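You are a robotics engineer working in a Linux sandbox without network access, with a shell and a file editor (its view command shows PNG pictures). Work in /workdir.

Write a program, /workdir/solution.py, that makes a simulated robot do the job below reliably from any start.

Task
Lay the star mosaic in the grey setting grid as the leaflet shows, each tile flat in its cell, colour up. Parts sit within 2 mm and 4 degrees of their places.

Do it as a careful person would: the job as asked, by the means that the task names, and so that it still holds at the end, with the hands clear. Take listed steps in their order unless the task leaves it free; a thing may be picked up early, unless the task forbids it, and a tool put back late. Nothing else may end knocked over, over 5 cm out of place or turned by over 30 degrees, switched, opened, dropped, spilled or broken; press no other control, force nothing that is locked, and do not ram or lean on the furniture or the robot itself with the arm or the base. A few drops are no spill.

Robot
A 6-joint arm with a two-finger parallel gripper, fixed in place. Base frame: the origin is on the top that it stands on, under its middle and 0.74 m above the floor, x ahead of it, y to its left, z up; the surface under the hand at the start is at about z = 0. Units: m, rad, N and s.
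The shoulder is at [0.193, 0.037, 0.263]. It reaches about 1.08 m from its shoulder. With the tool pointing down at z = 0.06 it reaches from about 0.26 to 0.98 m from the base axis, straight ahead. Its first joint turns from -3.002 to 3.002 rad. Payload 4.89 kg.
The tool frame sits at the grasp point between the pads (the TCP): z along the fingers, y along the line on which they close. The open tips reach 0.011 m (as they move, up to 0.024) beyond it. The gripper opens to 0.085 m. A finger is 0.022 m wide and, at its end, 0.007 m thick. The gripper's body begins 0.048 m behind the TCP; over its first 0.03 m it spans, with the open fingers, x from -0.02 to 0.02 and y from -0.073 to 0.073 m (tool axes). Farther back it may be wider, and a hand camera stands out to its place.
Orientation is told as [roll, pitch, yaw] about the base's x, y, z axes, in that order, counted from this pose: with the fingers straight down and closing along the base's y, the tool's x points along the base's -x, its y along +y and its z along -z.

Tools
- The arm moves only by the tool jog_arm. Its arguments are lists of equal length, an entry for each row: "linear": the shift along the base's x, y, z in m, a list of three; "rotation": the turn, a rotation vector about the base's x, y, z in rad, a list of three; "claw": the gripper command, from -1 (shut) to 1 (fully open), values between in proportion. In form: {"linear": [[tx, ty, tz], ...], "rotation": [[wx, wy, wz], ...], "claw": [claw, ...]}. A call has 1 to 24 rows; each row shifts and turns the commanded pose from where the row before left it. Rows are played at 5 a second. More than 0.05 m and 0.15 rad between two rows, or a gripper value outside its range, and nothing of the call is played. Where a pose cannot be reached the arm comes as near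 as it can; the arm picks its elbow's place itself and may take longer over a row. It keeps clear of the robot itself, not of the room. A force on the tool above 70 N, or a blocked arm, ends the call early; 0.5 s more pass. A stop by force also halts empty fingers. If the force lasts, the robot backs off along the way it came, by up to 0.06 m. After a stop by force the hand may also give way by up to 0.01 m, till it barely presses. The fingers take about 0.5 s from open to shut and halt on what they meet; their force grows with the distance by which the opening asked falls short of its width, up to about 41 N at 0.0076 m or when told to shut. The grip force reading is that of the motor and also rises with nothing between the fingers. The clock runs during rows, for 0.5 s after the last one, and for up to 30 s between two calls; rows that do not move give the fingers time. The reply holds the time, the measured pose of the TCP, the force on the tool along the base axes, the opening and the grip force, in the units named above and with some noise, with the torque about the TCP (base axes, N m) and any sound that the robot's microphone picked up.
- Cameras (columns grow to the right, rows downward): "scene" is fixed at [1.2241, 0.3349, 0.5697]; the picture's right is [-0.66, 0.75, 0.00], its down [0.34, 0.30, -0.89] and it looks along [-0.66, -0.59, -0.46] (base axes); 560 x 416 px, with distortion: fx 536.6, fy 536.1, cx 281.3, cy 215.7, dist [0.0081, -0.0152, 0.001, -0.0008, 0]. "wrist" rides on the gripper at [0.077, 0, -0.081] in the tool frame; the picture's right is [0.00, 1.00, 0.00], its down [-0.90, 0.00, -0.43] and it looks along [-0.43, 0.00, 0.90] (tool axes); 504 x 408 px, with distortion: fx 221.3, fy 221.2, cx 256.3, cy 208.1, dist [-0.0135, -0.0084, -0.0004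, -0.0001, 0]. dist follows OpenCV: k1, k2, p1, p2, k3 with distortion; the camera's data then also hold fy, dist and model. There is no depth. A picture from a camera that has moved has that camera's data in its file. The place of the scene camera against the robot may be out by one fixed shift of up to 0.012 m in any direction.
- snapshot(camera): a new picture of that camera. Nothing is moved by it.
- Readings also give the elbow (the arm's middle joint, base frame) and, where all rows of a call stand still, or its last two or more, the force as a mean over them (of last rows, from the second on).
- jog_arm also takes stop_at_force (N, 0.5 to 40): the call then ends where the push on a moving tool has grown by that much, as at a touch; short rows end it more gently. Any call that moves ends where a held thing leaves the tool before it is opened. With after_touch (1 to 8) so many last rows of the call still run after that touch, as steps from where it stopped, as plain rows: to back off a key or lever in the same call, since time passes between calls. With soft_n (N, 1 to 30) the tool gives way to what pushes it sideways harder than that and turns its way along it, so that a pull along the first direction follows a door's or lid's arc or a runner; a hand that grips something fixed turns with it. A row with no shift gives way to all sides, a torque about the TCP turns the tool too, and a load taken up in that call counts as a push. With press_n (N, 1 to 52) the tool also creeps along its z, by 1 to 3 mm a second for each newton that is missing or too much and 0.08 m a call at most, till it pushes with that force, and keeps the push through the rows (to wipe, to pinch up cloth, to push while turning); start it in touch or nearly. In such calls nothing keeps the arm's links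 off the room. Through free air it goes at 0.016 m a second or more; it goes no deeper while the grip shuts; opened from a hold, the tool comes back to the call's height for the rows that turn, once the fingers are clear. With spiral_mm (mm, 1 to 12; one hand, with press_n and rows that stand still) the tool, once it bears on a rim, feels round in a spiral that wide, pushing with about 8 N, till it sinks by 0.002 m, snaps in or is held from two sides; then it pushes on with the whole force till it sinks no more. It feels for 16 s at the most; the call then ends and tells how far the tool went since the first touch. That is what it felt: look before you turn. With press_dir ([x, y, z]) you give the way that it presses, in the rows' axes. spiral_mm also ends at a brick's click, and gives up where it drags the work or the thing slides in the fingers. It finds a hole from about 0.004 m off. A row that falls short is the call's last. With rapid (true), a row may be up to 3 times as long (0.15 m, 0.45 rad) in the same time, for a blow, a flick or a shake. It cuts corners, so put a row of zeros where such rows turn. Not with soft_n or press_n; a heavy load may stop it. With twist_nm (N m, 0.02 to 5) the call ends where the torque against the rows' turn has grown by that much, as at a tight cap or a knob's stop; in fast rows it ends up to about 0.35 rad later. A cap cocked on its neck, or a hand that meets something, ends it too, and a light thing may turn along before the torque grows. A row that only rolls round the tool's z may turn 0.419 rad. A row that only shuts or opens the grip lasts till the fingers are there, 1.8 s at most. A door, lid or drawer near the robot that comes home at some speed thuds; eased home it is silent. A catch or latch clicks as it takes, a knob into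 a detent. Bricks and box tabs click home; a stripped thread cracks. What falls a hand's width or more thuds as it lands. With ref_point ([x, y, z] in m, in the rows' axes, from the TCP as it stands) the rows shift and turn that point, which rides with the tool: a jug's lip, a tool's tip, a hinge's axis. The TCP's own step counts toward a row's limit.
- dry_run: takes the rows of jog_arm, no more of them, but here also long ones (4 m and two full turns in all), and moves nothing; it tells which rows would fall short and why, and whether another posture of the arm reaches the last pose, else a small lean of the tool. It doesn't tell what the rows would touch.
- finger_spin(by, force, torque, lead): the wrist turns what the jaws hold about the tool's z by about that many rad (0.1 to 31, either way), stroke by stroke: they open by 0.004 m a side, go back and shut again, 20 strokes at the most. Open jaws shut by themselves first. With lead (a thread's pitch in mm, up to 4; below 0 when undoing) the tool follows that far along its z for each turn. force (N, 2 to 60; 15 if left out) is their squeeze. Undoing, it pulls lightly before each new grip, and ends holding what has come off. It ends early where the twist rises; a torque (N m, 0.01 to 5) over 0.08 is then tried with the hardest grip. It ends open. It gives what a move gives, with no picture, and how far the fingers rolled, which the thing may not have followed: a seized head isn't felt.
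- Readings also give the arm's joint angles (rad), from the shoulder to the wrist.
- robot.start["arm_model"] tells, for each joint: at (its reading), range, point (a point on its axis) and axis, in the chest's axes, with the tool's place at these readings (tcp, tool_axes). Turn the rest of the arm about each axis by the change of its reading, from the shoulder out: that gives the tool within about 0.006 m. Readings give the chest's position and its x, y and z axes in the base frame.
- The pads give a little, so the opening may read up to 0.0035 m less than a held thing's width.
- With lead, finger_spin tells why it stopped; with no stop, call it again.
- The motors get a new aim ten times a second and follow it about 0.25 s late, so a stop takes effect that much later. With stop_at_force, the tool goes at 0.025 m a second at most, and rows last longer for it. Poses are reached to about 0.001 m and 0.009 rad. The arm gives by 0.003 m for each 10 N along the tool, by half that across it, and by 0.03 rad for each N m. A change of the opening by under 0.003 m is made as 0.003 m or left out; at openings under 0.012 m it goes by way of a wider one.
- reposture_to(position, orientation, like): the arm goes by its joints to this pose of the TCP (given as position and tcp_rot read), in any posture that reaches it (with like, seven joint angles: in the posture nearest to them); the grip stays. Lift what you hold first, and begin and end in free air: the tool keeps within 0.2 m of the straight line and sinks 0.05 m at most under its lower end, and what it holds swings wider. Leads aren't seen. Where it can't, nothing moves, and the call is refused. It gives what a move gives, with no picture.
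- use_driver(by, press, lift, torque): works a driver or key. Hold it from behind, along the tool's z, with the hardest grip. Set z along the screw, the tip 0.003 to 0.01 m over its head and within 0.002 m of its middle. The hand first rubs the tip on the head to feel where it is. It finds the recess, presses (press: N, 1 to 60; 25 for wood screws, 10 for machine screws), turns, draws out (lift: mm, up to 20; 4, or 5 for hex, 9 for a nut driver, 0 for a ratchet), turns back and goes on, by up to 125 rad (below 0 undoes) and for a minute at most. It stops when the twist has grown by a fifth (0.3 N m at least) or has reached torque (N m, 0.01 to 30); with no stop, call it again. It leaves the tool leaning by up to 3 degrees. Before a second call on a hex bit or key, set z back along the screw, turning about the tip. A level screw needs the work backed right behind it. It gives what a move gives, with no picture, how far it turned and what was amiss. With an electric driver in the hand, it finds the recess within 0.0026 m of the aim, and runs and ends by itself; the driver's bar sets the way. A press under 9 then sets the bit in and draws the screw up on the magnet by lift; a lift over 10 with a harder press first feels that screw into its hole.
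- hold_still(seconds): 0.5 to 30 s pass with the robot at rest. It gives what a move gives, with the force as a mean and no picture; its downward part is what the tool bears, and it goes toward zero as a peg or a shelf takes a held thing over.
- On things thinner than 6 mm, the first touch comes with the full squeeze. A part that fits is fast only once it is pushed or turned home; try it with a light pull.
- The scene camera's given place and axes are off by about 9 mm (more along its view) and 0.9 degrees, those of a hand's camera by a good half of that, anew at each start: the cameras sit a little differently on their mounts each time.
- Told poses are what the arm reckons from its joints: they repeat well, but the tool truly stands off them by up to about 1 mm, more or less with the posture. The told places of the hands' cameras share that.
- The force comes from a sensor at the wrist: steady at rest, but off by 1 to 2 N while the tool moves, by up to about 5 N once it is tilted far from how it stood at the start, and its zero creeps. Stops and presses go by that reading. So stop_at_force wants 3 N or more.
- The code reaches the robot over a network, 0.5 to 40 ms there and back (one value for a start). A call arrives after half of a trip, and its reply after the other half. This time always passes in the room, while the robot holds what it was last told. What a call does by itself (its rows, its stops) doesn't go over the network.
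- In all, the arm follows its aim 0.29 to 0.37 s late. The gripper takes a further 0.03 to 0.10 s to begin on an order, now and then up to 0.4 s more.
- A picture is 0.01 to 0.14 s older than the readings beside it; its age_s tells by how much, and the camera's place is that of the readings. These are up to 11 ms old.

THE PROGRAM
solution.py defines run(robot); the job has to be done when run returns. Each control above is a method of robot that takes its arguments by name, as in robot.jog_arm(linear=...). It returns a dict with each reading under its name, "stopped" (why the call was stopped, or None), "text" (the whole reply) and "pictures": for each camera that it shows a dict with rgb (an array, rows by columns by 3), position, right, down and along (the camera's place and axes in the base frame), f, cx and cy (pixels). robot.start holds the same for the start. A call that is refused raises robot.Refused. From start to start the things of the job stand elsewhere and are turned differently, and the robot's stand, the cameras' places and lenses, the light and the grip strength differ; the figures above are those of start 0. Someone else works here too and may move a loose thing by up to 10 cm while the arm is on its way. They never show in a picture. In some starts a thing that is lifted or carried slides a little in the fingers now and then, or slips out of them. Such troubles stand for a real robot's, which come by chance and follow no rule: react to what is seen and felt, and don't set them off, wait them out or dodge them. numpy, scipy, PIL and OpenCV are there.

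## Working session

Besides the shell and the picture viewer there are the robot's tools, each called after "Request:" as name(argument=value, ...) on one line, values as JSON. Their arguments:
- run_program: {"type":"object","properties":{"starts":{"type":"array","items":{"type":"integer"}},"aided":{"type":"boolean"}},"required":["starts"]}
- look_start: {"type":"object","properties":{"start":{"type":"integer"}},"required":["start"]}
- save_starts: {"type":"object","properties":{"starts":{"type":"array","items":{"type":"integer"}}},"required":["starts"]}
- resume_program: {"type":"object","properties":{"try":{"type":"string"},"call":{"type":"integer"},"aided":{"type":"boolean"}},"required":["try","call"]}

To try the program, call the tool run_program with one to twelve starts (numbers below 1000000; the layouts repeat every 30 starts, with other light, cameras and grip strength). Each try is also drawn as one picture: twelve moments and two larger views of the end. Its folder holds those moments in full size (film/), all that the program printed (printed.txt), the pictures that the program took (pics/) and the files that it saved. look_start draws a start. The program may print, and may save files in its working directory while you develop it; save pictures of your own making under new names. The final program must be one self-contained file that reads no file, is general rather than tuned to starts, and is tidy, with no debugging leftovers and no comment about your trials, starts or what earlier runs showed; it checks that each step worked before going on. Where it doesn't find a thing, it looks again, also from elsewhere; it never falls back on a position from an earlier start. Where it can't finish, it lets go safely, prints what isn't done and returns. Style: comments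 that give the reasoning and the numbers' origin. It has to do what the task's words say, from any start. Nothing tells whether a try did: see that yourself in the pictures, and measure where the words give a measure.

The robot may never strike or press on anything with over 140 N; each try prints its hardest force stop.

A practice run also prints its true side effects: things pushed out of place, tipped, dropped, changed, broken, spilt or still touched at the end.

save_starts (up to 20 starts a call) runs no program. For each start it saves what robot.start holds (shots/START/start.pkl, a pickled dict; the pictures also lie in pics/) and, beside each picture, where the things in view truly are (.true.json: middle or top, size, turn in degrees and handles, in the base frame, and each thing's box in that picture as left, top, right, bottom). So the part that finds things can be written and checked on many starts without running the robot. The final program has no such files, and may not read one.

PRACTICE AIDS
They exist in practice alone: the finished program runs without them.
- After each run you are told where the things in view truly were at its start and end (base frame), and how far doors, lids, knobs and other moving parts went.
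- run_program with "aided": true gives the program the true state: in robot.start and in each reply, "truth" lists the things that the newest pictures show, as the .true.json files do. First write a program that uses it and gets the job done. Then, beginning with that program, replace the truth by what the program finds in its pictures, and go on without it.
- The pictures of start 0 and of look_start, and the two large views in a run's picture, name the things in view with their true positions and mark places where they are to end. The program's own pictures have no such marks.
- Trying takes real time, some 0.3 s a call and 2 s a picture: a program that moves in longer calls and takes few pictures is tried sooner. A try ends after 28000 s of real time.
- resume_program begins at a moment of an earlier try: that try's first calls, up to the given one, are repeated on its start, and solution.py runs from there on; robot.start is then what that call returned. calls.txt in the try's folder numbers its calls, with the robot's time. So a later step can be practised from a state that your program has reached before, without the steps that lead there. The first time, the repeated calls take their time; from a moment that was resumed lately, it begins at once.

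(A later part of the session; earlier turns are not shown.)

```bash
cd /workdir; cat parts/70_scene.py
```

```text
# ---------------------------------------------------------------- looking round
# Leans of the tool for a look, as turns about the line from the robot's column and across it.
# A negative turn across the line points the tool outward, which adds to the reach.
LEANS = [(0, 0), (0, -0.3), (0, 0.3), (0.3, 0), (-0.3, 0),
         (0, -0.6), (0, 0.6), (0.6, 0), (-0.6, 0), (0.45, 0.45), (-0.45, 0.45),
         (0, -0.85), (0, 0.85), (0.35, 0.78), (-0.35, 0.78), (0.6, 0.6), (-0.6, 0.6)]
ROOM_STEP = 0.005
HIGH_LOOK = 0.52            # from this far the whole hand stays above the leaflet's top


def sight_pose(point, distance, axes):
    """The tool's pose that shows `point` in the middle of what the fingers leave free of the
    picture, 0.25 rad from the tool's axis."""
    sight = distance * np.array([-np.sin(0.25), 0, np.cos(0.25)])
    return Pose(axes, point - axes @ (sight + CAMERA_ON_TOOL.p))


class Scene:
    """What is known of the table, and the looks that find it out."""

    def __init__(self, arm):
        self.arm = arm
        self.grid = self.leaflet = None
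        self.floor = FLOOR_Z    # the height of the grid's floor
        self.boards = []        # their corners
        self.laid = []          # (kind, number of the cell)
        self.tiles = []
        self.fallen = set()     # the kinds of which a tile has been lost from the hand
        self.surveys = []
        self.screens = robot_solids(arm.kinematics.shoulder)[:3]   # they hide the table

    def cell(self, kind, index):
        return self.grid @ kind.cells[index]

    def free_cells(self, kind):
        return [index for index in range(4) if (kind, index) not in self.laid]

    def cell_near(self, tile):
        """The number of the free cell that this tile, face up, misses by under 8 mm, or None."""
        for index in self.free_cells(tile.kind) if tile.pose.R[2, 2] > 0.7 else ():
            cell = self.cell(tile.kind, index)
            over = Pose(levelled(tile.pose).R, at_height(tile.pose.p, cell.p[2]))
            if tile.kind.apart(over, cell) < 0.008 and tile.pose.p[2] < cell.p[2] + 0.012:
                return index
        return None

    def cell_holding(self, tile):
        """If this is a bar that lies in a cell on its side, that cell's pose."""
        if tile.kind is BAR and tile.pose.tilt > 0.5:
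            for cell in (self.cell(BAR, index) for index in self.free_cells(BAR)):
                off = cell.inverse()(tile.solid.mean(0)) + TILE_THICK / 2 * UP
                if np.all(np.abs(off) < (0.025, 0.012, 0.012)):
                    return cell
        return None

    def laid_solids(self, only=None):
        return [self.cell(kind, index)(kind.solid) for kind, index in self.laid
                if only in (None, kind)]

    def hidden(self, view, kind):
        """The pixels in which no loose tile of this kind is to be sought."""
        return grown(view.hand, 2) | view.outline(self.screens + self.laid_solids(kind), 1)

    def tool_axes(self, point, yaws=None, leans=LEANS):
        """Ways to hold the tool over this point: upright first, and with the least turn."""
        if yaws is None:
            yaws = self.arm.aim.yaw + np.radians([180, 225, 135, 270, 90, 315, 45, 0])
        return [turn(turn_z(self.arm.bearing(point)) @ at_height(lean, 0)) @ turn_z(yaw) @ TOOL_DOWN
                for lean, yaw in itertools.product(leans, yaws)]

    def look_at(self, point, distance, yaws=None, leans=LEANS, wanted=None):
        """A view of `point` from the first pose that can be reached and whose line of sight,
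        back from the point, is `wanted`; or None."""
        arm = self.arm
        opening = None if len(arm.load) else MAX_OPENING
        postures = [arm.posture] + [OUTWARD] * (arm.posture == INWARD and not len(arm.load))
        outline = arm.outline(arm.opening)
        # The robot's slab overhangs the table. Sights that pass it with 12 mm to spare go first.
        for margin, axes in itertools.product((0.012, 0), self.tool_axes(point, yaws, leans)):
            pose = sight_pose(point, distance, axes)
            passing = clearance(np.linspace(point, pose(CAMERA_ON_TOOL.p), 80), [fence(SLAB, 0)])
            if pose(outline)[:, 2].min() < TRAVEL_Z or passing < margin:
                continue
            if wanted and not wanted(unit(pose(CAMERA_ON_TOOL.p) - point)):
                continue
            if any(arm.travel(pose, posture, opening) for posture in postures):
                return arm.look()
        return None

    def lookouts(self, first, further=()):
        """The point `first`, then points that cover all that the arm can reach, nearest first."""
        points = [at_height(self.arm.kinematics.shoulder, 0) + radius * turn_z(bearing)[:, 0]
                  for radius, step in ((0.38, 0.8), (0.78, 0.45))
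                  for bearing in step * np.arange(-4, 5) if abs(bearing) < 1.9] + list(further)
        first = at_height(first, 0)
        return [first] + sorted(points, key=lambda point: np.linalg.norm(point - first))

    def find_grid(self):
        """Seek the grid from the lookouts, beginning where it was, or else under the hand.
        Returns the view that shows it."""
        for point in self.lookouts((self.grid or self.arm.pose).p):
            view = self.look_at(point, HIGH_LOOK, leans=LEANS[:2])
            grid = view and search_grid(view, self.laid, np.radians(np.arange(0, 90, 3)))
            if grid is None:
                continue
            if self.grid is not None:
                # Keep the cells' numbers: of the four quarter turns take the nearest.
                twist = turn_of(grid.R @ self.grid.R.T)[2]
                grid = Pose(turn_z(wrap(twist, np.pi / 2)) @ self.grid.R, grid.p)
            if self.refit_grid(view, grid, [], (5, 3, 2), 0.01):
                return view
        raise Stuck("the grid is not to be seen")

    def refit_grid(self, view, grid, solids, reaches, spread):
        """Measure the grid anew in this view, near `grid`. Returns whether it was there."""
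        grid = Pose(grid.R, at_height(grid.p, self.floor))
        laid = [(grid @ kind.cells[index])(kind.solid) for kind, index in self.laid]
        hidden = view.hand | view.outline(laid + solids + self.screens)
        grid, share, count = refine_grid(view, grid, hidden, reaches, spread)
        if share < 0.5 or count < 25:
            return False
        self.grid = grid
        return True

    def check_grid(self, view, solids=()):
        """Whether this close view shows the grid where it was; if not, it is sought anew."""
        if self.refit_grid(view, self.grid, list(solids), (5, 2.5, 1.5), 0.003):
            return True
        dbg("  GRID LOST")  #DEV
        self.find_grid()
        return False

    def find_leaflet(self, views):
        """Find the leaflet, which stands beside the grid and faces it, to 3 cm."""
        guesses = [[*(self.grid.p + away * turn_z(bearing)[:, 1])[:2], bearing + skew]
                   for bearing in np.radians(np.arange(0, 360, 5))
                   for away in (0.16, 0.2, 0.24, 0.28, 0.32) for skew in (-0.3, 0, 0.3)]
        for point in self.lookouts(self.grid.p)[1:5]:
            pose, score = fit_sheet(views, paper, LEAFLET, LEAFLET_LEAN, guesses, 0.012)
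            if score > 0.36:
                break
            views += filter(None, [self.look_at(point, HIGH_LOOK, leans=LEANS[:2])])
        self.set_leaflet(pose, 0.03)

    def set_leaflet(self, pose, margin):
        """Its stand fills the space behind it."""
        self.leaflet, sheet = pose, pose(LEAFLET)
        behind = at_height(sheet[2:], 0) - 0.06 * unit(at_height(pose.R[:, 2], 0))
        self.screens[3:] = [np.vstack([sheet, behind])]
        self.arm.fences[LEAFLET_FENCE:] = [fence(self.screens[3], margin)]

    def calibrate(self):
        """Find the camera's mount from views of the empty grid all round, some leaning.
        Returns these views."""
        arm, views = self.arm, []
        yaws = arm.bearing(self.grid.p) + np.linspace(-2.9, 2.3, 7)
        for number, yaw in enumerate(yaws if arm.joints[5] > 0 else yaws[::-1]):
            views += filter(None, [self.look_at(self.grid.p, 0.23, [yaw],
                                                np.roll(LEANS[:5], -number, 0))])
        if len(views) < 3:
            raise Trouble("the grid cannot be seen from enough sides")
        mount, grid, share = calibrate(views, self.grid, arm.mount)
        dbg("calibrated", len(views), "%.2f" % share)  #DEV
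        if share < 0.75:
            raise Trouble("the views of the grid do not agree")
        arm.mount, self.grid, self.floor = mount, grid, grid.p[2]
        arm.gains = arm.gains * white_balance(views, self.grid)
        return views

    @property
    def base(self):
        """The grid as two solids: its wooden base, and its plate up to the top of the ribs."""
        return [self.grid(box((-half, half), (-half, half), (-FLOOR_Z, top)))
                for half, top in ((WOOD_HALF, -WOOD_BELOW), (PLATE_HALF, RIB_HIGH))]

    def over_grid(self, point, margin=0.0):
        return np.abs(self.grid.inverse()(point)[:2]).max() < WOOD_HALF + margin

    def highest_rest(self, point):
        """The highest level on which a loose tile can rest at this point."""
        return FLOOR_Z + TILE_THICK if self.over_grid(point, 0.04) else BOARD_THICK

    def body_maps(self, view, hidden, kind):
        """Laid white tiles would pass for the grey of any other, so they are left out."""
        whites = view.outline(self.laid_solids(WHITE), 1)
        return view.body_maps(kind, hidden | whites, self.base[1])

    def floor_level(self, view, hidden, image):
        """The image's level on the grid's floor, in the square cells that are seen."""
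        pixels = view.project(self.grid(np.array([cell.p * [1, 1, 0] for cell in SQUARE.cells])))
        columns, rows = np.int32(pixels[view.shows(pixels, hidden)]).T
        return np.median(cv2.blur(image, (5, 5))[rows, columns]) if len(rows) else np.inf

    @staticmethod
    def spots(view, hidden, image, least, centre, half):
        """The patches in the image that are seen steeply enough and are within reach."""
        return [spot for spot in tile_spots(view, image, least, hidden, centre, half)
                if np.linalg.norm(view.rise(spot[0])) < 2.2 and np.linalg.norm(spot[0]) < 1.2]

    def face_spots(self, view, hidden, kind, centre, half):
        """Patches of this colour. On the grid a white one has to stand out from the grey
        floor by a sixth or more."""
        image = view.likeness(kind)
        spots = self.spots(view, hidden, image, kind.least, centre, half)
        if kind is not WHITE:
            return spots
        floor = self.floor_level(view, hidden, image)
        return [(point, floor - 0.1 if self.over_grid(point) else low, high)
                for point, low, high in spots if high > floor + 0.15 or not self.over_grid(point)]

    def body_spots(self, view, hidden, maps, centre, half):
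        return self.spots(view, hidden, np.ascontiguousarray(maps[..., 0]), 0.75, centre, half)

    def shows_back(self, view, tile):
        """Whether a white tile that lies flat has its grey back up. The green of its face is
        1.2 times the red of wood or more, and 1.8 times that of the table; its back's is about
        1.0 and 1.4 times that. On the grid, the face is a fifth brighter than the floor.
        Above 230 the picture begins to clip; then the face is the likelier side."""
        kind, hidden = tile.kind, self.hidden(view, tile.kind)
        pixels = view.project(tile.pose(0.4 * kind.rim))
        columns, rows = np.int32(np.clip(pixels, 0, view.size - 1)).T
        green = np.median(view.rgb[rows, columns, 1])
        if green > 230:
            return False
        if self.over_grid(tile.pose.p):
            return green < 1.2 * self.floor_level(view, hidden, view.rgb[..., 1].copy()) < np.inf
        ring = np.vstack([tile.pose(kind.rim + away * kind.outward) for away in (0.02, 0.03)])
        pixels = view.project(at_height(ring, BOARD_THICK / 2))
        bare = view.shows(pixels, hidden | view.outline(self.solids(), 3))
        columns, rows = np.int32(pixels[bare]).T
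        least = view.rgb[rows, columns, 0] * np.where(wood(view)[rows, columns] > 0.5, 1.14, 1.7)
        dbg("   white %.2f" % (green / np.median(least)), len(least))  #DEV
        return len(least) > 8 and green < np.median(least)

    def enter(self, tile):
        """Put a tile on the list, in place of what was known less surely of the same one."""
        known = [other for other in self.tiles if other.kind is tile.kind and other is not tile
                 and (other.covers(tile.pose.p) or tile.covers(other.pose.p))]
        if all(tile.trust >= other.trust for other in known):
            tile.failures = max(other.failures for other in known + [tile])
            self.tiles = [other for other in self.tiles if other not in known + [tile]] + [tile]

    def note_tiles(self, view, kinds, centre, half):
        """Enter the tiles whose faces this view shows, taking them as flat for now."""
        for kind in kinds:
            hidden, found = self.hidden(view, kind), []
            for spot in self.face_spots(view, hidden, kind, centre, half):
                point, low, high = spot
                if any(tile.covers(point) for tile in found):
                    continue
                pose, score = guess_flat(view, hidden, kind, spot, self.highest_rest(point))
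                pose, fit = refine_tile([view], [hidden], kind, pose, LYING / 2, (2, 1.5))
                trust = score * (0.2 + 0.7 * fit) * min(1, (high - low) / 0.6)
                # The grey sides of other tiles get a trust of up to a third as white faces.
                least = 0 if kind is not WHITE else 0.3 if self.over_grid(point) else 0.5
                if score > 0.35 and trust > least:
                    found.append(Tile(kind, levelled(pose), trust))
            for tile in found:
                self.enter(tile)

    def note_bodies(self, view, kind, centre, half):
        """Enter what this view shows of tiles of this kind that lie some other way up."""
        hidden = self.hidden(view, kind)
        maps = self.body_maps(view, hidden, kind)
        for point, *_ in self.body_spots(view, hidden, maps, centre, half)[:16]:
            if not any(tile.covers(point) for tile in self.tiles if tile.trust > 0.5):
                pose, score = BODIES[kind].guess([view], [maps], point, self.highest_rest(point))
                dbg("   note body %.2f" % score, np.round(point, 3))  #DEV
                if score > 0.55:
                    self.enter(Tile(kind, pose, 0.7 * score))

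    def measurements(self, tile, views):
        """Poses that these views give for the tile, the likeliest first, each with the number
        of views that agree on it. If the tile has been moved, they are of others near by."""
        kind, view = tile.kind, views[-1]
        hiddens = [self.hidden(each, kind) for each in views]
        # The outline of a white face is less telling, as it lacks a hue.
        good_fit = 0.85 if kind is WHITE and not self.over_grid(tile.pose.p) else 0.8
        if tile.trust == 1 and (len(views) > 1 or self.over_grid(tile.pose.p)):
            pose, fit, count = settle_tile(views, hiddens, kind, tile.pose)
            dbg("   follow %.2f" % fit, count, "tilt %.0f" % np.degrees(pose.tilt))  #DEV
            if fit > good_fit and count >= min(2, len(views)):
                yield pose, count
        maps = [self.body_maps(each, hidden, kind) for each, hidden in zip(views, hiddens)]
        middle = tile.solid.mean(0)
        others = [other for other in self.tiles if other is not tile and other.trust > 0.5]
        tries = [(spot, True) for spot in self.face_spots(view, hiddens[-1], kind, middle, 0.16)]
        tries += [(spot, False)
                  for spot in self.body_spots(view, hiddens[-1], maps[-1], middle, 0.16)]
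        tries = [(spot, coloured) for spot, coloured in tries if tile.covers(spot[0]) or not any(
            other.covers(spot[0]) for other in others if other.kind is kind or not coloured)]
        tries.sort(key=lambda entry: np.linalg.norm(entry[0][0] - middle) - 0.03 * entry[1])
        for spot, coloured in tries[:5]:
            point, highest = spot[0], self.highest_rest(spot[0])
            face, fit, count = (measure_face(views, hiddens, kind, spot, highest) if coloured
                                else (None, 0, 0))
            if fit > good_fit:
                yield face, count
            # Views from before the tile was found elsewhere may not show it.
            showing = [entry for entry in zip(views, hiddens, maps) if entry[0] is view
                       or entry[0].shows(entry[0].project(point[None]), entry[1], 20)[0]]
            pose, score = measure_body(*zip(*showing), kind, point, highest)
            if score > (0.45 if len(showing) > 1 else 0.52):
                yield pose, len(showing)
            if fit > good_fit - 0.15 and face.tilt < 0.01:
                yield face, count

    def measure(self, tile, views):
        """Measure the tile in these views. Returns the number of those that agree on it."""
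        for pose, count in self.measurements(tile, views):
            middle = pose(tile.kind.solid).mean(0, keepdims=True)
            if any(clearance(middle, [fence(solid, 0)]) < 0 for solid in self.laid_solids()):
                continue        # a laid tile has been taken for it
            tile.pose, tile.trust = pose, 1.0
            self.enter(tile)
            if tile.kind is WHITE:
                # Of a white tile only the brightness tells face from back, and only if level.
                if pose.R[2, 2] < -0.3:
                    tile.pose = pose @ WHITE.turned_over
                if tile.flat and WHITE in self.fallen and self.shows_back(views[-1], tile):
                    tile.pose = tile.pose @ WHITE.turned_over
            return count
        return 0

    def survey(self):
        """Look over the boards, which lie on either side of the grid, along the leaflet."""
        self.boards = []
        for side in (1, -1):
            point = at_height(self.grid.p + side * 0.3 * self.leaflet.R[:, 0], 0)
            view = self.look_at(point, 0.45)
            if view:
                self.surveys.append(view)
                self.note_tiles(view, KINDS, point, 0.42)
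                guesses = [(point + shift)[:2].tolist() + [self.leaflet.yaw]
                           for shift in box(*[np.linspace(-0.16, 0.16, 21)] * 2, (0,))]
                pose, score = fit_sheet([view], wood, BOARD, np.eye(3), guesses, 0.005,
                                        self.screens + self.base)
                dbg("board %.2f" % score, np.round(pose.p[:2], 3))  #DEV
                self.boards += [pose(BOARD)] if score > 0.25 else []

    def measure_leaflet(self, views):
        """With the calibrated camera the leaflet is found to 5 mm."""
        guess = [*self.leaflet.p[:2], self.leaflet.yaw]
        self.set_leaflet(fit_sheet(views, paper, LEAFLET, LEAFLET_LEAN, [guess], 0.003)[0], 0.008)

    def solids(self, without=None):
        """The grid, the laid tiles and those of the loose ones that are surely there."""
        return self.base + self.laid_solids() + [
            tile.solid for tile in self.tiles if tile is not without and tile.trust > 0.5]

    def ways_out(self, tile):
        """Shifts that slide this tile into the open, the best first. It is kept from running
        into anything, and from going up onto a board."""
        middle, shoulder = tile.solid.mean(0), self.arm.kinematics.shoulder
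        rim = at_height(np.vstack([tile.solid, tile.pose(tile.kind.rim[::2])]), 0)
        shifts = np.array([[length * turn_z(heading)[:, 0] for length in np.arange(0, 0.25, 0.01)]
                           for heading in self.grid.yaw + np.radians(np.arange(0, 360, 7.5))])
        blocked, room = 0, 0.05
        for number, solid in enumerate(self.boards + self.solids(tile) + self.screens):
            planes = fence(prism(solid, -1, 1), 0)
            if solid[:, 2].max() < middle[2] + 0.004 and clearance(middle[None], [planes]) < 0:
                continue        # the tile lies on this one
            gaps = ((shifts[:, :, None] + rim) @ planes[:, :3].T + planes[:, 3]).max(3).min(2)
            # The pose is 2 mm unsure, and what overlaps from the start does no harm.
            blocked = np.maximum(blocked, np.minimum(gaps[:, :1], 0) - 0.002 - gaps)
            room = np.minimum(room, gaps + 0.04 * (number < len(self.boards)))
        # The upright tool works best 0.35 to 0.75 m from the robot's column, ahead of it,
        # and 0.4 m or more from the pole.
        reach, apart = (np.linalg.norm((middle + shifts - point)[..., :2], axis=2)
                        for point in (shoulder, POLE.mean(0)))
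        awkward = sum(np.maximum(excess, 0) for excess in (
            np.abs(reach - 0.55) - 0.2, (shoulder - middle - shifts)[..., 0] + 0.03, 0.4 - apart))
        chance = np.random.default_rng(tile.failures).random((len(shifts), 1))
        costs = (8 * np.maximum.accumulate(blocked, 1) - room + 0.3 * awkward
                 + 0.12 * np.linalg.norm(shifts, axis=2) + 0.003 * tile.failures * chance)
        # One shift for each heading, of 2 cm or more.
        best = 2 + costs[:, 2:].argmin(1)
        order = np.argsort(costs[np.arange(len(best)), best])
        return shifts[order, best[order]]

    def room(self):
        """A lattice of points on the table, and how far each is from anything but bare wood."""
        free = False
        for view in self.surveys:
            hidden = view.hand | view.outline(self.screens, 4)
            rgb, valid, world = view.from_above(cv2.GaussianBlur(view.rgb, (0, 0), 1.5), hidden,
                                                self.grid.p, 0.6, ROOM_STEP, 0.0)
            # Table and wood are brown, unlike the floor of the room; any edge shows in the hue.
            hue = rgb / (rgb.sum(2, keepdims=True) + 25)
            uneven = cv2.morphologyEx(hue, cv2.MORPH_GRADIENT, np.ones((3, 3))).max(2) > 0.02
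            free = free | valid & ~uneven & (hue[..., 0] - hue[..., 1] > 0.035)
        free = np.uint8(free & (np.abs(self.grid.inverse()(world)[..., :2]).max(2) > WOOD_HALF))
        for tile in self.tiles:
            if tile.trust > 0.3:
                corners = (tile.solid - world[0, 0])[:, :2] / ROOM_STEP
                cv2.fillConvexPoly(free, cv2.convexHull(np.int32(np.rint(corners))), 0)
        free[[0, -1]] = free[:, [0, -1]] = 0
        return world, ROOM_STEP * cv2.distanceTransform(free, cv2.DIST_L2, 5)

    def free_places(self, rim, start):
        """Points and turns at which a shape with this rim has 20 mm of room all round, which
        the fingers need. They lie well inside the upright tool's reach of 0.28 to 0.94 m from
        the robot's column, and come in the order of the detour between `start` and the grid.
        Last come those behind the leaflet, and those so far round that the elbow nears the pole."""
        world, room = self.room()
        points = world[::5, ::5].reshape(-1, 3)
        reach = np.linalg.norm((points - self.arm.kinematics.shoulder)[:, :2], axis=1)
        points = points[(reach > 0.36) & (reach < 0.82)]
        behind = (points - self.leaflet.p) @ self.leaflet.R[:, 2] < 0.03
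        far_round = points[:, 0] < self.arm.kinematics.shoulder[0] + 0.05
        detour = (np.linalg.norm(points - start, axis=1) + 0.6 * behind + 0.3 * far_round
                  + 1.2 * np.linalg.norm(points - self.grid.p, axis=1))
        places = []
        for yaw in np.radians(np.arange(-180, 180, 30)):
            at = np.float32((points[:, None] + rim @ turn_z(yaw).T - world[0, 0]) / ROOM_STEP)
            least = cv2.remap(room, at[..., 0], at[..., 1], cv2.INTER_LINEAR).min(1)
            # Up to 15 mm more room is worth a detour.
            costs = detour + 0.03 * abs(yaw) - 10 * np.minimum(least, 0.035)
            places += [(costs[k], points[k], yaw) for k in np.flatnonzero(least > 0.02)]
        return [place[1:] for place in sorted(places, key=lambda place: place[0])]
```

```bash
cd /workdir; cat parts/80_job.py | head -420
```

```text
# ---------------------------------------------------------------- the job
STAND_OFF = 0.065           # from here the camera has the whole tile ahead of the fingers
HOVER = TILE_THICK + 0.005  # a tile this far over its seat clears its neighbours
PATIENCE = 30               # rounds in a row without a tile laid before giving up


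class Job:
    """Picks the tiles and sets them. `tile`, `grasp` and `held` tell what is in the hand."""

    def __init__(self, robot):
        self.arm = Arm(robot)
        self.scene = Scene(self.arm)
        self.tile = self.grasp = self.held = None
        self.seated = None      # the level at which the finger tips meet a laid tile
        self.barred = []        # poses and postures for setting that the robot has declined
        self.last_seen = {}     # for each kind, where a search for it begins
        self.looks = 0          # looks for a missing tile since the last one was laid
        # A picture that gives a fit nothing to work on is a setback like any other.
        self.setbacks = (Trouble, robot.Refused, ValueError, IndexError, QhullError, cv2.error)

    def prepare(self, start):
        arm, scene = self.arm, self.scene
        views = [View(start["pictures"]["scene"], start),
                 View(start["pictures"]["wrist"], start, arm.mount)]
        # Till the leaflet has been found, the hand keeps 12 cm over the height of its top.
        arm.move([Pose(arm.pose.R, at_height(arm.pose.p, max(arm.pose.p[2], 0.38)))])
        # The first look that finds the grid may be from afar; the second is from above it.
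        views += [scene.find_grid(), scene.find_grid()]
        scene.find_leaflet(views)
        for tries_left in (2, 1, 0):
            try:
                views = scene.calibrate()
                self.gauge_fingers()
                break
            except self.setbacks:
                dbg_trouble()  #DEV
                if not tries_left:
                    raise
                arm.rise()
                scene.find_grid()
        scene.survey()
        scene.measure_leaflet(views + scene.surveys)
        dbg("mount", np.round(arm.mount, 4), np.round(scene.grid.p, 4), np.round(turn_of(scene.grid.R), 4))  #DEV
        dbg([[round(float(t.trust), 2) for t in scene.tiles if t.kind is k] for k in KINDS])  #DEV

    def gauge_fingers(self):
        """Views alone leave the camera's height over the finger tips unsure by a millimetre.
        Settle it by both seeing and touching the floor of a square cell."""
        arm, scene = self.arm, self.scene
        for cell, grip in itertools.product(SQUARE.cells, SQUARE.grips):
            floor = Pose((cell @ grip.frame).R, at_height(cell.p, 0))
            tool = scene.grid @ floor @ tool_at(TOOL_DOWN, np.zeros(3), PROBE_OPENING)
            if arm.travel(tool.shifted(0.045 * UP), OUTWARD, PROBE_OPENING, [tool]):
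                break
        else:
            raise Trouble("the floor of the grid cannot be reached")
        if not scene.refit_grid(arm.look(), scene.grid, [], (3, 2, 1.5), 0.003):
            raise Trouble("the grid is not where it was seen")
        level = self.feel_level((scene.grid @ floor).p, 0.005)
        error = level - (scene.grid @ floor).p[2]
        dbg("gauge %.2f level %.1f" % (1000 * error, 1000 * level))  #DEV
        arm.move([tool.shifted(0.045 * UP)], step=0.02)
        # A rib would be 4 mm too high, the wooden base 5 mm too low.
        if abs(error) > 0.002:
            raise Trouble("the floor of the grid is not where it was seen")
        if not scene.refit_grid(arm.look(), scene.grid, [], (3, 2, 1.5), 0.003):
            raise Trouble("the grid is not where it was seen")
        arm.mount[3:] -= error * CAMERA_ON_TOOL.R[2]
        scene.floor, self.seated = level, level + TILE_THICK

    def feel_level(self, point, depth):
        """The height at which the closed finger tips meet something, down to `depth` under
        this point. The tool is upright and near by."""
        arm = self.arm
        tool = tool_at(arm.aim.R, point, PROBE_OPENING)
        # The tips reach farther as they close, so they first get 9 mm over the point.
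        above = Pose(tool.R, at_height(tool.p, max(arm.aim.p[2], tool.p[2] + 0.009)))
        if np.linalg.norm(above.p - arm.aim.p) > 0.002:
            arm.move([Pose(tool.R, at_height(arm.aim.p, above.p[2])), above], step=0.02)
        if above.p[2] < tool.p[2] + 0.03:
            arm.grip(PROBE_OPENING)
        if not arm.feel(tool.shifted(-depth * UP), PROBE_OPENING, depth + 0.007):
            raise Trouble("nothing is to be felt where a face should be")
        return arm.pose.p[2] - tip_reach(PROBE_OPENING)

    # ------------------------------------------------------------ picking
    def settings(self, kind, held, width, posture):
        """The ways to set a tile that is held so, by the arm's model, the handiest first:
        (number of the cell, the tile's pose in the grid's frame)."""
        arm, ways = self.arm, []
        outline = np.vstack([arm.outline(width), held(kind.solid)])
        for index, same in itertools.product(self.scene.free_cells(kind), kind.alike):
            seat = kind.cells[index] @ same
            tool = self.scene.grid @ seat @ held.inverse()
            if any(side == posture and np.linalg.norm(tool.p - pose.p) < 0.01
                   and np.linalg.norm(turn_of(tool.R @ pose.R.T)) < 0.2
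                   for pose, side in self.barred):
                continue
            joints = [arm.clear_joints(pose, posture, outline)
                      for pose in (tool, tool.shifted(0.04 * UP))]
            if joints[0] is not None and joints[1] is not None:
                ways.append((abs(joints[0][5] - arm.joints[5]), index, seat))
        return [way[1:] for way in sorted(ways, key=lambda way: way[0])]

    def setting_grasps(self, kind, posture):
        return [grasp for grasp in upright_grasps(kind)
                if self.settings(kind, grasp.held, grasp.width, posture)]

    def plans(self, tile):
        """Grasps and postures for this tile, the best first. Each failure changes the choice."""
        arm = self.arm
        if tile.flat and tile.failures % 3 < 2:
            for posture in (arm.posture, -arm.posture):
                grasps = self.setting_grasps(tile.kind, posture)
                grasps.sort(key=lambda grasp: -np.trace((tile.pose @ grasp.tool).R @ arm.aim.R.T))
                yield from ((grasp, posture) for grasp in np.roll(grasps, -tile.failures))
        random = np.random.default_rng(tile.failures)
        grasps = sorted(fetching_grasps(tile),
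                        key=lambda grasp: grasp.cost + 0.2 * tile.failures * random.random())
        yield from ((grasp, posture) for posture in (OUTWARD, INWARD) for grasp in grasps)

    def stand_over(self, tile):
        """Go to where the best grasp that is free and in reach begins. Returns it, or None."""
        arm, scene = self.arm, self.scene
        # A neighbour may have been moved; in the end only touch can rule a grasp out.
        solids = scene.solids(tile) if tile.failures % 6 < 4 else scene.base + scene.laid_solids()
        clutter = [fence(solid, 0.001) for solid in solids]
        for grasp, posture in self.plans(tile):
            tool = tile.pose @ grasp.tool
            # In a tight place, and at every other try, the fingers open 3 mm less to each side.
            openings = [opening for opening in (grasp.opening, grasp.opening - 0.006)
                        if grasp.has_room(tool, opening, clutter)]
            if openings:
                opening = openings[tile.failures % len(openings)]
                if arm.travel(tool.shifted(-STAND_OFF * tool.R[:, 2]), posture, opening, [tool]):
                    grasp.opening = opening
                    return grasp
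        return None

    def study(self, tile):
        """Look at the tile from close by till its pose is sure. One view will do for a flat
        tile whose height is going to be felt; else it takes two from different sides.
        Returns the last view, or None if the tile is gone."""
        arm, scene, views, count = self.arm, self.scene, [], 0
        grasp = self.stand_over(tile)
        simple = grasp and grasp.upright and not tile.failures
        view = arm.look() if grasp else scene.look_at(tile.pose.p, 0.2)
        for _ in range(4):
            if view is None:
                break
            views.append(view)
            expected = tile.pose.p
            count = scene.measure(tile, views[-3:])
            if count and np.linalg.norm(tile.pose.p - expected) > 0.03:
                views, count = views[-1:], 1
            elif count > 1 or count and simple and tile.flat and not scene.over_grid(tile.pose.p):
                break
            taken = np.array([unit(view.camera.p - tile.pose.p) for view in views])
            face = tile.pose.R[:, 2] if count else UP
            view = (scene.look_at(tile.pose.p, 0.2, wanted=lambda sight:
                                  (taken @ sight).max() < 0.9 and sight @ face > 0.45)
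                    or scene.look_at(tile.pose.p, 0.2,
                                     wanted=lambda sight: (taken @ sight).max() < 0.96))
        return views[-1] if count else None

    def pressing_poses(self, tile, clutter):
        """Free poses of the tool, with the arm's posture, in which the lowest edge of the
        closed tips is on the tile."""
        arm, tips = self.arm, PROBE_TIPS
        outline = arm.outline(PROBE_OPENING)
        for axes, top in itertools.product(self.scene.tool_axes(tile.pose.p), tile.tops()):
            weights = np.exp(-tips @ axes[2] / 0.001)
            tool = Pose(axes, top - axes @ (weights @ tips) / weights.sum())
            if tool(HAND_BULK)[:, 2].min() > HAND_FLOOR and clearance(tool(outline), clutter) > 0:
                way = [tool, tool.shifted(-0.05 * axes[:, 2])]
                yield from ((tool, posture) for posture in (arm.posture, -arm.posture)
                            if arm.can_stand(way, posture, outline))

    def drag(self, tile):
        """Slide a tile that is hard to get at into the open, with the finger tips on top."""
        arm, scene, kind = self.arm, self.scene, tile.kind
        tile.failures += 1
        clutter = [fence(solid, 0.001) for solid in scene.solids(tile)]
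        tools = list(itertools.islice(self.pressing_poses(tile, clutter), 150))
        ways = sorted(itertools.product(scene.ways_out(tile)[:8], tools),
                      key=lambda way: way[1][1] != arm.posture)
        for shift, (tool, posture) in ways:
            above, end = tool.shifted(0.008 * UP), tool.shifted(shift)
            before = above.shifted(-0.05 * tool.R[:, 2])
            if (clearance(end(HAND_BULK), clutter) > 0
                    and arm.travel(before, posture, PROBE_OPENING, [above, tool, end])):
                break
        else:
            raise Trouble(f"a {kind.name} cannot be reached")
        # The face lies no lower than that of a tile on the table.
        depth = np.clip(tool(PROBE_TIPS)[:, 2].min() - 0.012, 0.004, 0.016)
        if not (arm.feel(above) or arm.feel(tool.shifted(-depth * UP), slow=0.024)):
            raise Trouble(f"the {kind.name} is not to be felt")
        level = arm.pose(PROBE_TIPS)[:, 2].min()
        if scene.over_grid(tile.pose.p) and level < scene.floor + RIB_HIGH + 0.002:
            scene.tiles.remove(tile)
            raise Trouble(f"what looked like a {kind.name} is a part of the grid")
        if scene.over_grid(tool.p, PAD_HALF) and abs(level - scene.floor + WOOD_BELOW) < 0.001:
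            raise Trouble("the fingers have met the base of the grid")
        # The arm gives 3 mm to 10 N, so this presses with about 5 N; the pads grip better
        # than the table does. A stop at 7 N is too weak to move the grid.
        start = arm.aim.shifted(-0.0015 * UP)
        arm.move([start])
        dbg("  drag", np.round(1000 * shift), "tilt %.0f" % np.degrees(tool.tilt), "touch %.1f level %.1f" % (1000 * (arm.pose.p[2] - tool.p[2]), 1000 * level), arm.force)  #DEV
        arm.play(arm.rows([start, start.shifted(shift)], 0.006), stop_at_force=7)
        dbg("  dragged", bool(arm.reading["stopped"]), np.round(1000 * (arm.pose.p - start.p)), arm.force)  #DEV
        tile.pose = tile.pose.shifted(at_height(arm.pose.p - start.p, 0))
        arm.rise()

    def pick(self, tile, grasp, view):
        """Take the tile that `view` showed, from where this grasp begins, and lift it."""
        arm, scene, kind = self.arm, self.scene, tile.kind
        tile.failures += 1
        if grasp.upright:
            # A picture tells the height only roughly, and with it the place along its ray.
            # No face lies lower than that of a tile on the table.
            seen = tile.pose.p[2]
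            error = self.feel_level(tile.pose.p, np.clip(seen - 0.013, 0.004, 0.016)) - seen
            pose, fit = refine_tile([view], [scene.hidden(view, kind)], kind,
                                    tile.pose.shifted(error * view.rise(tile.pose.p)),
                                    LYING * [1, 1, 1, 1, 1, 0.001], (2.5, 1.5))
            dbg("  felt %.1f top %.1f fit %.2f" % (1000 * error, 1000 * (seen + error), fit))  #DEV
            if fit < 0.5:
                raise Trouble(f"the {kind.name} is not at the height at which it was seen")
            tile.pose = levelled(pose)
            arm.move([(tile.pose @ grasp.tool).shifted((PINCH + 0.004) * UP)], grasp.opening)
        tool = tile.pose @ grasp.tool
        if arm.feel(tool, slow=0.02):
            # The tips go 1.5 mm farther as they close, so the tool makes room for that.
            if (tool.p - arm.pose.p) @ tool.R[:, 2] > grasp.give:
                raise Trouble(f"a finger met something beside the {kind.name}")
            arm.move([arm.aim.shifted(-0.0015 * tool.R[:, 2])])
        # Asking for 9 mm less than the width gives the full squeeze.
        arm.grip(grasp.width - 0.009)
        dbg("  grip", "up" * grasp.upright, arm.posture, "cost %.2f" % grasp.cost, arm.opening, arm.reading["grip_force"], np.round(1000 * (tool.inverse() @ arm.pose).p, 1), "tilt %.0f" % np.degrees(tool.tilt))  #DEV
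        if abs(arm.opening - grasp.width) > (0.002 if grasp.upright else 0.007):
            raise Trouble(f"the fingers did not close on the sides of the {kind.name}")
        # The pads centre the tile between them; along them it stays where it was.
        missed = (arm.pose.inverse() @ tile.pose).p - grasp.tool.inverse().p
        self.take(tile, grasp, grasp.held.shifted(missed * [1, 0, 1]))

    def take(self, tile, grasp, held):
        """Lift the tile that the fingers have closed on."""
        self.tile, self.grasp = tile, grasp
        self.scene.tiles.remove(tile)
        self.hold(held)
        self.arm.rise(0.004)
        self.check_grip()

    def hold(self, held):
        """A tile is carried just over the others, so that it lands gently if it slips. It
        still clears them by 5 mm if it sags by 0.1 rad."""
        arm, kind, self.held = self.arm, self.tile.kind, held
        arm.load, arm.level = np.zeros((0, 3)), TRAVEL_Z
        if held:
            highest = max(self.seated, np.vstack(self.scene.solids())[:, 2].max())
            arm.load, arm.level = held(kind.solid), highest + 0.005 + 0.1 * kind.radius

    def gripping(self):
        return self.arm.opening > self.arm.asked + 0.003 and self.arm.reading["grip_force"] > 8

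    def check_grip(self):
        if not self.gripping():
            raise Trouble(f"the {self.tile.kind.name} has slipped out of the fingers")

    def let_go(self, opening=None):
        """Open the fingers; the tile is then a loose one again, about where it was held."""
        self.tile.pose, self.tile.failures = levelled(self.arm.pose @ self.held), 0
        self.scene.enter(self.tile)
        self.hold(None)
        self.arm.grip(opening or self.arm.opening + 0.006)

    # ------------------------------------------------------------ setting
    def measure_held(self, view):
        """Measure the tile in the hand. Returns whether it is still held well for setting."""
        kind, hidden = self.tile.kind, grown(view.hand, 2)
        # Touch gave its height in the fingers and the pads give its turn. If it has slid
        # since, then along the pads and round the line on which they close.
        expected, in_tool = view.tool @ self.held, np.kron(np.eye(2), self.held.R)
        (firm, firm_fit), (loose, loose_fit) = (
            refine_tile([view], [hidden], kind, expected, np.diag(spread) @ in_tool, reaches)
            for spread, reaches in (((0.005, 0.005, 0.008, 0.0015, 0.0015, 0.0002), (5, 2.5, 1.5)),
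                                    ((0.005, 0.1, 0.008, 0.003, 0.0015, 0.003), (8, 5, 2.5, 1.5))))
        d, e = (view.tool @ self.held).inverse() @ firm, firm.inverse() @ loose  #DEV
        dbg("  held %.2f" % firm_fit, np.round(d.p * 1000, 2), "%.1f" % (1000 * turn_of(d.R)[2]), "loose %.2f" % loose_fit, np.round(self.held.R @ e.p * 1000, 1), np.round(np.degrees(self.held.R @ turn_of(e.R)), 1))  #DEV
        pose, fit = (loose, loose_fit) if loose_fit > firm_fit + 0.12 else (firm, firm_fit)
        self.hold(view.tool.inverse() @ pose)
        return fit > 0.5 and self.held.tilt < np.radians(8)

    def hover(self):
        """Bring the held tile over a free cell. Returns the cell's number and the tile's pose
        in it, or None if the tile, as it is held, cannot be brought to any."""
        arm = self.arm
        for index, seat in self.settings(self.tile.kind, self.held, self.grasp.width, arm.posture):
            tool = self.scene.grid @ seat @ self.held.inverse()
            if arm.travel(tool.shifted(HOVER * UP), arm.posture, None, [tool]):
                self.check_grip()
                return index, seat
            self.barred.append((tool, arm.posture))
        return None

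    def set_down(self):
        """Let the held tile go into a free cell. Returns the cell's number, or None if the
        tile has to be taken anew for that."""
        arm, scene = self.arm, self.scene
        for _ in range(3):
            setting = self.hover()
            if setting is None:
                return None
            index, seat = setting
            view = arm.look()
            if not self.measure_held(view):
                return None
            before = scene.grid @ seat  #DEV
            if not scene.check_grid(view, [view.tool(arm.load)]):
                continue
            dbg("  cell", index, np.round(1000 * ((scene.grid @ seat).p - before.p), 2))  #DEV
            tool = scene.grid @ seat @ self.held.inverse()
            tool = self.inject(tool)  #DEV
            arm.move([tool.shifted((HOVER - 0.002) * UP)])
            arm.feel(tool.shifted(-0.001 * UP), slow=HOVER)
            self.check_grip()
            dbg("  stop", bool(arm.reading["stopped"]), np.round(1000 * (arm.pose.p - tool.p), 2), "%.1f" % (1000 * turn_of(arm.pose.R @ tool.R.T)[2]))  #DEV
            # The finger tips have to get down to the neighbours' faces at least.
            if arm.pose.p[2] - tip_reach(arm.opening) < self.seated + 0.0025:
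                self.let_go()
                return index
            arm.move([tool.shifted(HOVER * UP)], step=0.02)
        return None

    def inject(self, tool):  #DEV
        return tool  #DEV

    def lies_flat(self, kind, index):
        """Feel whether a tile lies flat in this cell: one that rests on a rib is at least
        2 mm too high in its middle. The tool is upright and near by."""
        middle = at_height(self.scene.cell(kind, index).p, self.seated)
        raised = self.feel_level(middle, 0.004) - self.seated
        dbg("  SEAT %.1f" % (1000 * raised), "RAISED" * int(raised > .001))  #DEV
        self.arm.rise()
        return -0.002 < raised < 0.001

    def confirm(self, tile, index):
        if not self.lies_flat(tile.kind, index):
            raise Trouble(f"the {tile.kind.name} does not lie flat in its cell")
        self.scene.tiles.remove(tile)
        self.scene.laid.append((tile.kind, index))
        self.looks = 0

    def reach_over(self, kind, pose):
        """Bring the closed fingers upright over a tile that lies flat in this pose."""
        arm = self.arm
        for posture, grip in itertools.product((arm.posture, -arm.posture), kind.grips):
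            tool = tool_at((pose @ grip.frame).R @ TOOL_DOWN, pose.p, PROBE_OPENING)
            if arm.travel(tool.shifted(0.04 * UP), posture, PROBE_OPENING, [tool]):
                return
        raise Trouble(f"the {kind.name} cannot be reached")

    def push_home(self, tile, index, view):
        """Slide a tile that lies just beside its cell into it, with the finger tips on top."""
        arm, scene, kind = self.arm, self.scene, tile.kind
        tile.failures += 1
        if not scene.check_grid(view, [tile.solid]):
            raise Trouble("the grid has been moved")
        lying = levelled(tile.pose)
        seat = max((scene.cell(kind, index) @ same for same in kind.alike),
                   key=lambda seat: np.trace(seat.R @ lying.R.T))
        self.reach_over(kind, lying)
        level = self.feel_level(lying.p, lying.p[2] - self.seated + 0.004)
        if level < self.seated + 0.001:
            return
        # The tips, 11 mm to each side, meet a leaning face above its middle. It is the
        # tile's back that has to come over the cell.
        error = level - 0.011 * tile.pose.tilt - lying.p[2]
        back = tile.pose(-TILE_THICK * UP) + error * view.rise(lying.p)
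        shift = at_height(seat.p - back, 0)
        twist = turn_of(seat.R @ lying.R.T)[2]
        dbg("  push", np.round(1000 * shift, 1), "%.1f deg" % np.degrees(twist), "level %.1f" % (1000 * (level - self.seated)))  #DEV
        # The arm and the pads give by about a millimetre before the tile follows.
        target = Pose(turn_z(twist) @ arm.aim.R, arm.aim.p + shift + 0.001 * unit(shift))
        arm.play(np.vstack([np.zeros((4, 6)), arm.rows([arm.aim, target], 0.001, 0.02)]), press_n=8)

    def take_out(self, tile, cell, view):
        """A bar on its side in its cell stands 2 mm over its neighbours, too little for the
        pads. But if the hand leans outward, the inner finger's edge dips into the joint."""
        arm, scene, lean = self.arm, self.scene, 0.4
        tile.failures += 1
        if not scene.check_grid(view, [tile.solid]):
            raise Trouble("the grid has been moved")
        outward = cell.R[:, 1] * np.sign(cell.R[:, 1] @ (cell.p - scene.grid.p))
        # That finger's end rests on the neighbours' edge, 13.5 mm from the middle of the tips.
        tips = at_height(cell.p + 0.0015 * outward, self.seated - 0.0135 * np.tan(lean))
        for posture, grip in itertools.product((arm.posture, -arm.posture), BAR.grips):
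            axes = turn(lean * np.cross(UP, outward)) @ (cell @ grip.frame).R @ TOOL_DOWN
            tool = tool_at(axes, tips + 0.002 * axes[:, 2], TILE_THICK)
            if arm.travel(tool.shifted(-0.04 * axes[:, 2]), posture, TILE_THICK + 0.01, [tool]):
                break
        else:
            return self.drag(tile)
        arm.feel(tool)
        # The pads pull the bar flush, for which there is no room in the cell. So the squeeze
        # stays light till it is out.
        arm.grip(TILE_THICK - 0.0015)
        dbg("  take out", arm.opening, arm.reading["grip_force"], arm.force)  #DEV
        arm.move([arm.aim.shifted(-0.012 * axes[:, 2])], step=0.002)
        arm.grip(TILE_THICK - 0.009)
        dbg("  taken", arm.opening, arm.reading["grip_force"], arm.force)  #DEV
        if not self.gripping():
            raise Trouble("the bar has stayed in its cell")
        # Its face is against one of the pads, and its middle is 4 mm beyond the tips.
        face = np.array([0, np.sign(tile.pose.R[:, 2] @ axes[:, 1]), 0])
        flush = np.column_stack([(1, 0, 0), np.cross(face, (1, 0, 0)), face])
        held = Pose(flush, (tip_reach(TILE_THICK) + 0.004) * UP + TILE_THICK / 2 * face)
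```

```bash
cd /workdir; cat parts/80_job.py | tail -n +421
```

```text
        self.take(tile, Grasp(held.inverse(), held.inverse(), TILE_THICK, cost=1), held)
        self.park()

    # ------------------------------------------------------------ parking
    def handy(self, grasps, pose):
        """Whether one of these grasps takes a tile from this pose, even if it lies 3 cm off."""
        arm, offs = self.arm, box((-0.02, 0.02), (-0.02, 0.02), (STAND_OFF,))
        return any(arm.can_stand(map((pose @ grasp.tool).shifted, offs), posture,
                                 arm.outline(grasp.opening)) for grasp, posture in grasps)

    def parking_poses(self, lowering):
        """Poses of the tool that stand the held tile on a free spot of the table, from which
        it can be taken upright; each with the pose that the hand draws back to."""
        arm, scene, kind = self.arm, self.scene, self.tile.kind
        axes = turn_z(turn_of(arm.aim.R @ lowering.axes.T)[2]) @ lowering.axes
        solid = arm.load @ axes.T
        start = Pose(axes, -at_height(solid.mean(0), solid[:, 2].min()))
        path, lying = lowering.release(start)
        hand = np.vstack([pose(arm.outline(opening)) for pose in (start, path[-1])
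                          for opening in (self.grasp.width, lowering.opening)])
        # A leaning hand needs room as well wherever it comes as low as a board.
        low = hand[(hand[:, 2] < BOARD_THICK + 0.003) & lowering.rolled]
        grasps = [(grasp, posture) for posture in (OUTWARD, INWARD)
                  for grasp in self.setting_grasps(kind, posture) if lying.R[2, 2] > 0.9]
        clutter = [fence(solid, 0.001) for solid in scene.solids()]
        for point, yaw in scene.free_places(np.vstack([lying(kind.rim), lying(kind.solid), low]),
                                            arm.pose.p):
            place = flat_pose(point, yaw)
            if (clearance(place(hand), clutter) > 0
                    and (not grasps or self.handy(grasps, place @ lying))):
                yield place @ start, place @ path[-1].shifted(-0.04 * axes[:, 2])

    def park(self):
        """Lay the held tile down on a free spot, face up or a quarter turn nearer to that."""
        arm, tile = self.arm, self.tile
        lowering = Lowering(tile.kind, self.held, self.grasp.width)
        shunned = [tile.pose.p]
        for tool, away in self.parking_poses(lowering):
            point, above = (tool @ self.held).p, tool.shifted(arm.level * UP)
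            if (any(np.linalg.norm(point - other) < 0.06 for other in shunned)
                    or not arm.travel(above, arm.posture, None, [tool, away])):
                continue
            self.check_grip()
            touched = arm.feel(tool.shifted(-0.008 * UP), slow=0.025)
            self.check_grip()
            dbg("  park", np.round(point, 3), touched, "%.1f" % (1000 * (arm.pose.p[2] - tool.p[2])), "tilt %.0f" % np.degrees(tool.tilt), "face %.0f" % np.degrees(angle_of((tool @ self.held).R[2, 2])), "R" * lowering.rolled)  #DEV
            # The spot may be on a board; higher than that, something lies in the way.
            if touched and arm.pose.p[2] < tool.p[2] + BOARD_THICK + 0.006 * len(shunned):
                path, lying = lowering.release(arm.aim)
                self.let_go(min(lowering.opening, self.grasp.width + 0.005))
                tile.pose = lying
                if lowering.rolled:
                    arm.play(arm.rows([arm.aim] + path, 0.002), stop_at_force=8)
                else:
                    arm.grip(lowering.opening)
                return arm.rise()
            shunned.append(point)
            arm.move([above])
        self.scene.survey()
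        raise Trouble(f"there is no place to put the {tile.kind.name} down")

    # ------------------------------------------------------------ the whole
    def choose(self, kind):
        """The next tile of this kind: first one that lies on the grid, else the surest. If none
        is known, go round the lookouts, twice at the most, from where the last one was."""
        scene = self.scene
        lookouts = scene.lookouts(self.last_seen.get(kind, scene.grid.p), UNDER_SLAB)
        while not (tiles := [tile for tile in scene.tiles if tile.kind is kind]):
            rounds, number = divmod(self.looks, len(lookouts))
            if rounds == 2:
                raise Stuck(f"no further {kind.name} is to be found")
            self.looks += 1
            if view := scene.look_at(lookouts[number], 0.4 - 0.1 * rounds):
                scene.note_tiles(view, [kind], lookouts[number], 0.35)
                scene.note_bodies(view, kind, lookouts[number], 0.35)
        return max(tiles, key=lambda tile: tile.trust * (1 + 2 * scene.over_grid(tile.pose.p))
                   - 0.15 * tile.failures)

    def find(self, kind):
        """The next tile of this kind, measured, and the view of it."""
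        while True:
            tile = self.choose(kind)
            dbg("%s at %s t=%.0f" % (kind.name, np.round(tile.pose.p, 3), self.arm.reading["t"]), "f%d" % tile.failures, "%.2f" % tile.trust)  #DEV
            if self.looks == 0:
                self.last_seen[kind] = tile.pose.p
            if view := self.study(tile):
                return tile, view
            dbg("  GONE")  #DEV
            self.scene.tiles.remove(tile)

    def lay_one(self, kind):
        tile, view = self.find(kind)
        if tile.failures:
            self.scene.note_tiles(view, KINDS, tile.pose.p, 0.12)
        index = self.scene.cell_near(tile)
        if index is not None and tile.failures % 4 < 3:
            self.push_home(tile, index, view)
        elif tile.failures % 6 == 2 or not (grasp := self.stand_over(tile)):
            cell = self.scene.cell_holding(tile)
            return self.take_out(tile, cell, view) if cell else self.drag(tile)
        else:
            self.pick(tile, grasp, view)
            index = self.set_down() if self.grasp.upright else None
        if index is None:
            self.park()
        else:
            self.confirm(tile, index)

    def recover(self):
        """Make the hand free and clear again. A tile that it has lost is sought under it."""
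        arm, scene = self.arm, self.scene
        arm.grip(arm.asked if self.held else arm.opening + 0.006)
        if self.held and not self.gripping():
            place = (arm.pose @ self.held).p
            self.let_go()
            scene.fallen.add(self.tile.kind)
            rest = FLOOR_Z + RIB_HIGH if scene.over_grid(place) else BOARD_THICK / 2
            self.tile.pose.p = at_height(place, rest + TILE_THICK)
        arm.rise()
        if self.held:
            self.park()

    def inspect(self):
        """Look at the mosaic. A tile that is not seen in its cell counts as loose again. The
        dark joints blur the outlines, so one that only seems a little off is first felt."""
        scene = self.scene
        view = scene.look_at(scene.grid.p, 0.23)
        if not (view and scene.check_grid(view)):
            raise Trouble("the mosaic is not to be seen where it was")
        for kind, index in list(scene.laid):
            cell = scene.cell(kind, index)
            pose, fit = refine_tile([view], [grown(view.hand, 2)], kind, cell,
                                    LYING * [1, 1, 0.3, 0.5, 0.5, 0.01], (2.5, 1.5))
            off = cell.inverse() @ pose
            dbg("  inspect %s %d %.2f %.1f %.1f" % (kind.name[0], index, fit, 1000 * np.linalg.norm(off.p), np.degrees(turn_of(off.R)[2])))  #DEV
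            # The task allows 2 mm and 4 degrees.
            if fit < 0.3 or np.linalg.norm(off.p) > 0.002 or abs(turn_of(off.R)[2]) > np.radians(4):
                scene.laid.remove((kind, index))
                tile = Tile(kind, cell, 1.0)
                scene.enter(tile)
                if fit >= 0.3:
                    self.reach_over(kind, cell)
                    self.confirm(tile, index)
        scene.look_at(scene.grid.p, 0.3)        # this leaves the hand well clear of it

    def missing(self):
        return [kind for kind in KINDS if self.scene.free_cells(kind)]

    def lay_all(self):
        """Lay the kinds in the leaflet's order, each one fully before the next."""
        most, idle, troubled = 0, 0, False
        while idle < PATIENCE:
            try:
                if troubled:
                    self.recover()
                    troubled = False
                if self.missing():
                    self.lay_one(self.missing()[0])
                else:
                    self.inspect()
                    if not self.missing():
                        return
            except self.setbacks as reason:
                dbg_trouble()  #DEV
                print(f"Trying again, as {reason}")
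                troubled = True
            idle = 0 if len(self.scene.laid) > most else idle + 1
            most = max(most, len(self.scene.laid))
        raise Stuck("trying again does not help")

    def give_up(self):
        """Leave the hand empty and clear: if there is no free spot, a held tile is lowered
        where it is till it rests on something."""
        arm = self.arm
        with contextlib.suppress(Stuck, *self.setbacks):
            if self.seated:
                self.recover()
        with contextlib.suppress(*self.setbacks):
            if self.held:
                drop = arm.aim(arm.load)[:, 2].min()
                arm.feel(arm.aim.shifted(-drop * UP), slow=0.06)
                self.let_go()
            arm.rise()


def run(robot):
    job = Job(robot)
    try:
        job.prepare(robot.start)
        job.lay_all()
        print("The mosaic is laid.")
    except (Stuck, *job.setbacks) as reason:
        job.give_up()
        left = [f"{len(job.scene.free_cells(kind))} x {kind.name}" for kind in job.missing()]
        print(f"Stopped, as {reason}. Not done:", ", ".join(left) or "the last look at the mosaic")
```

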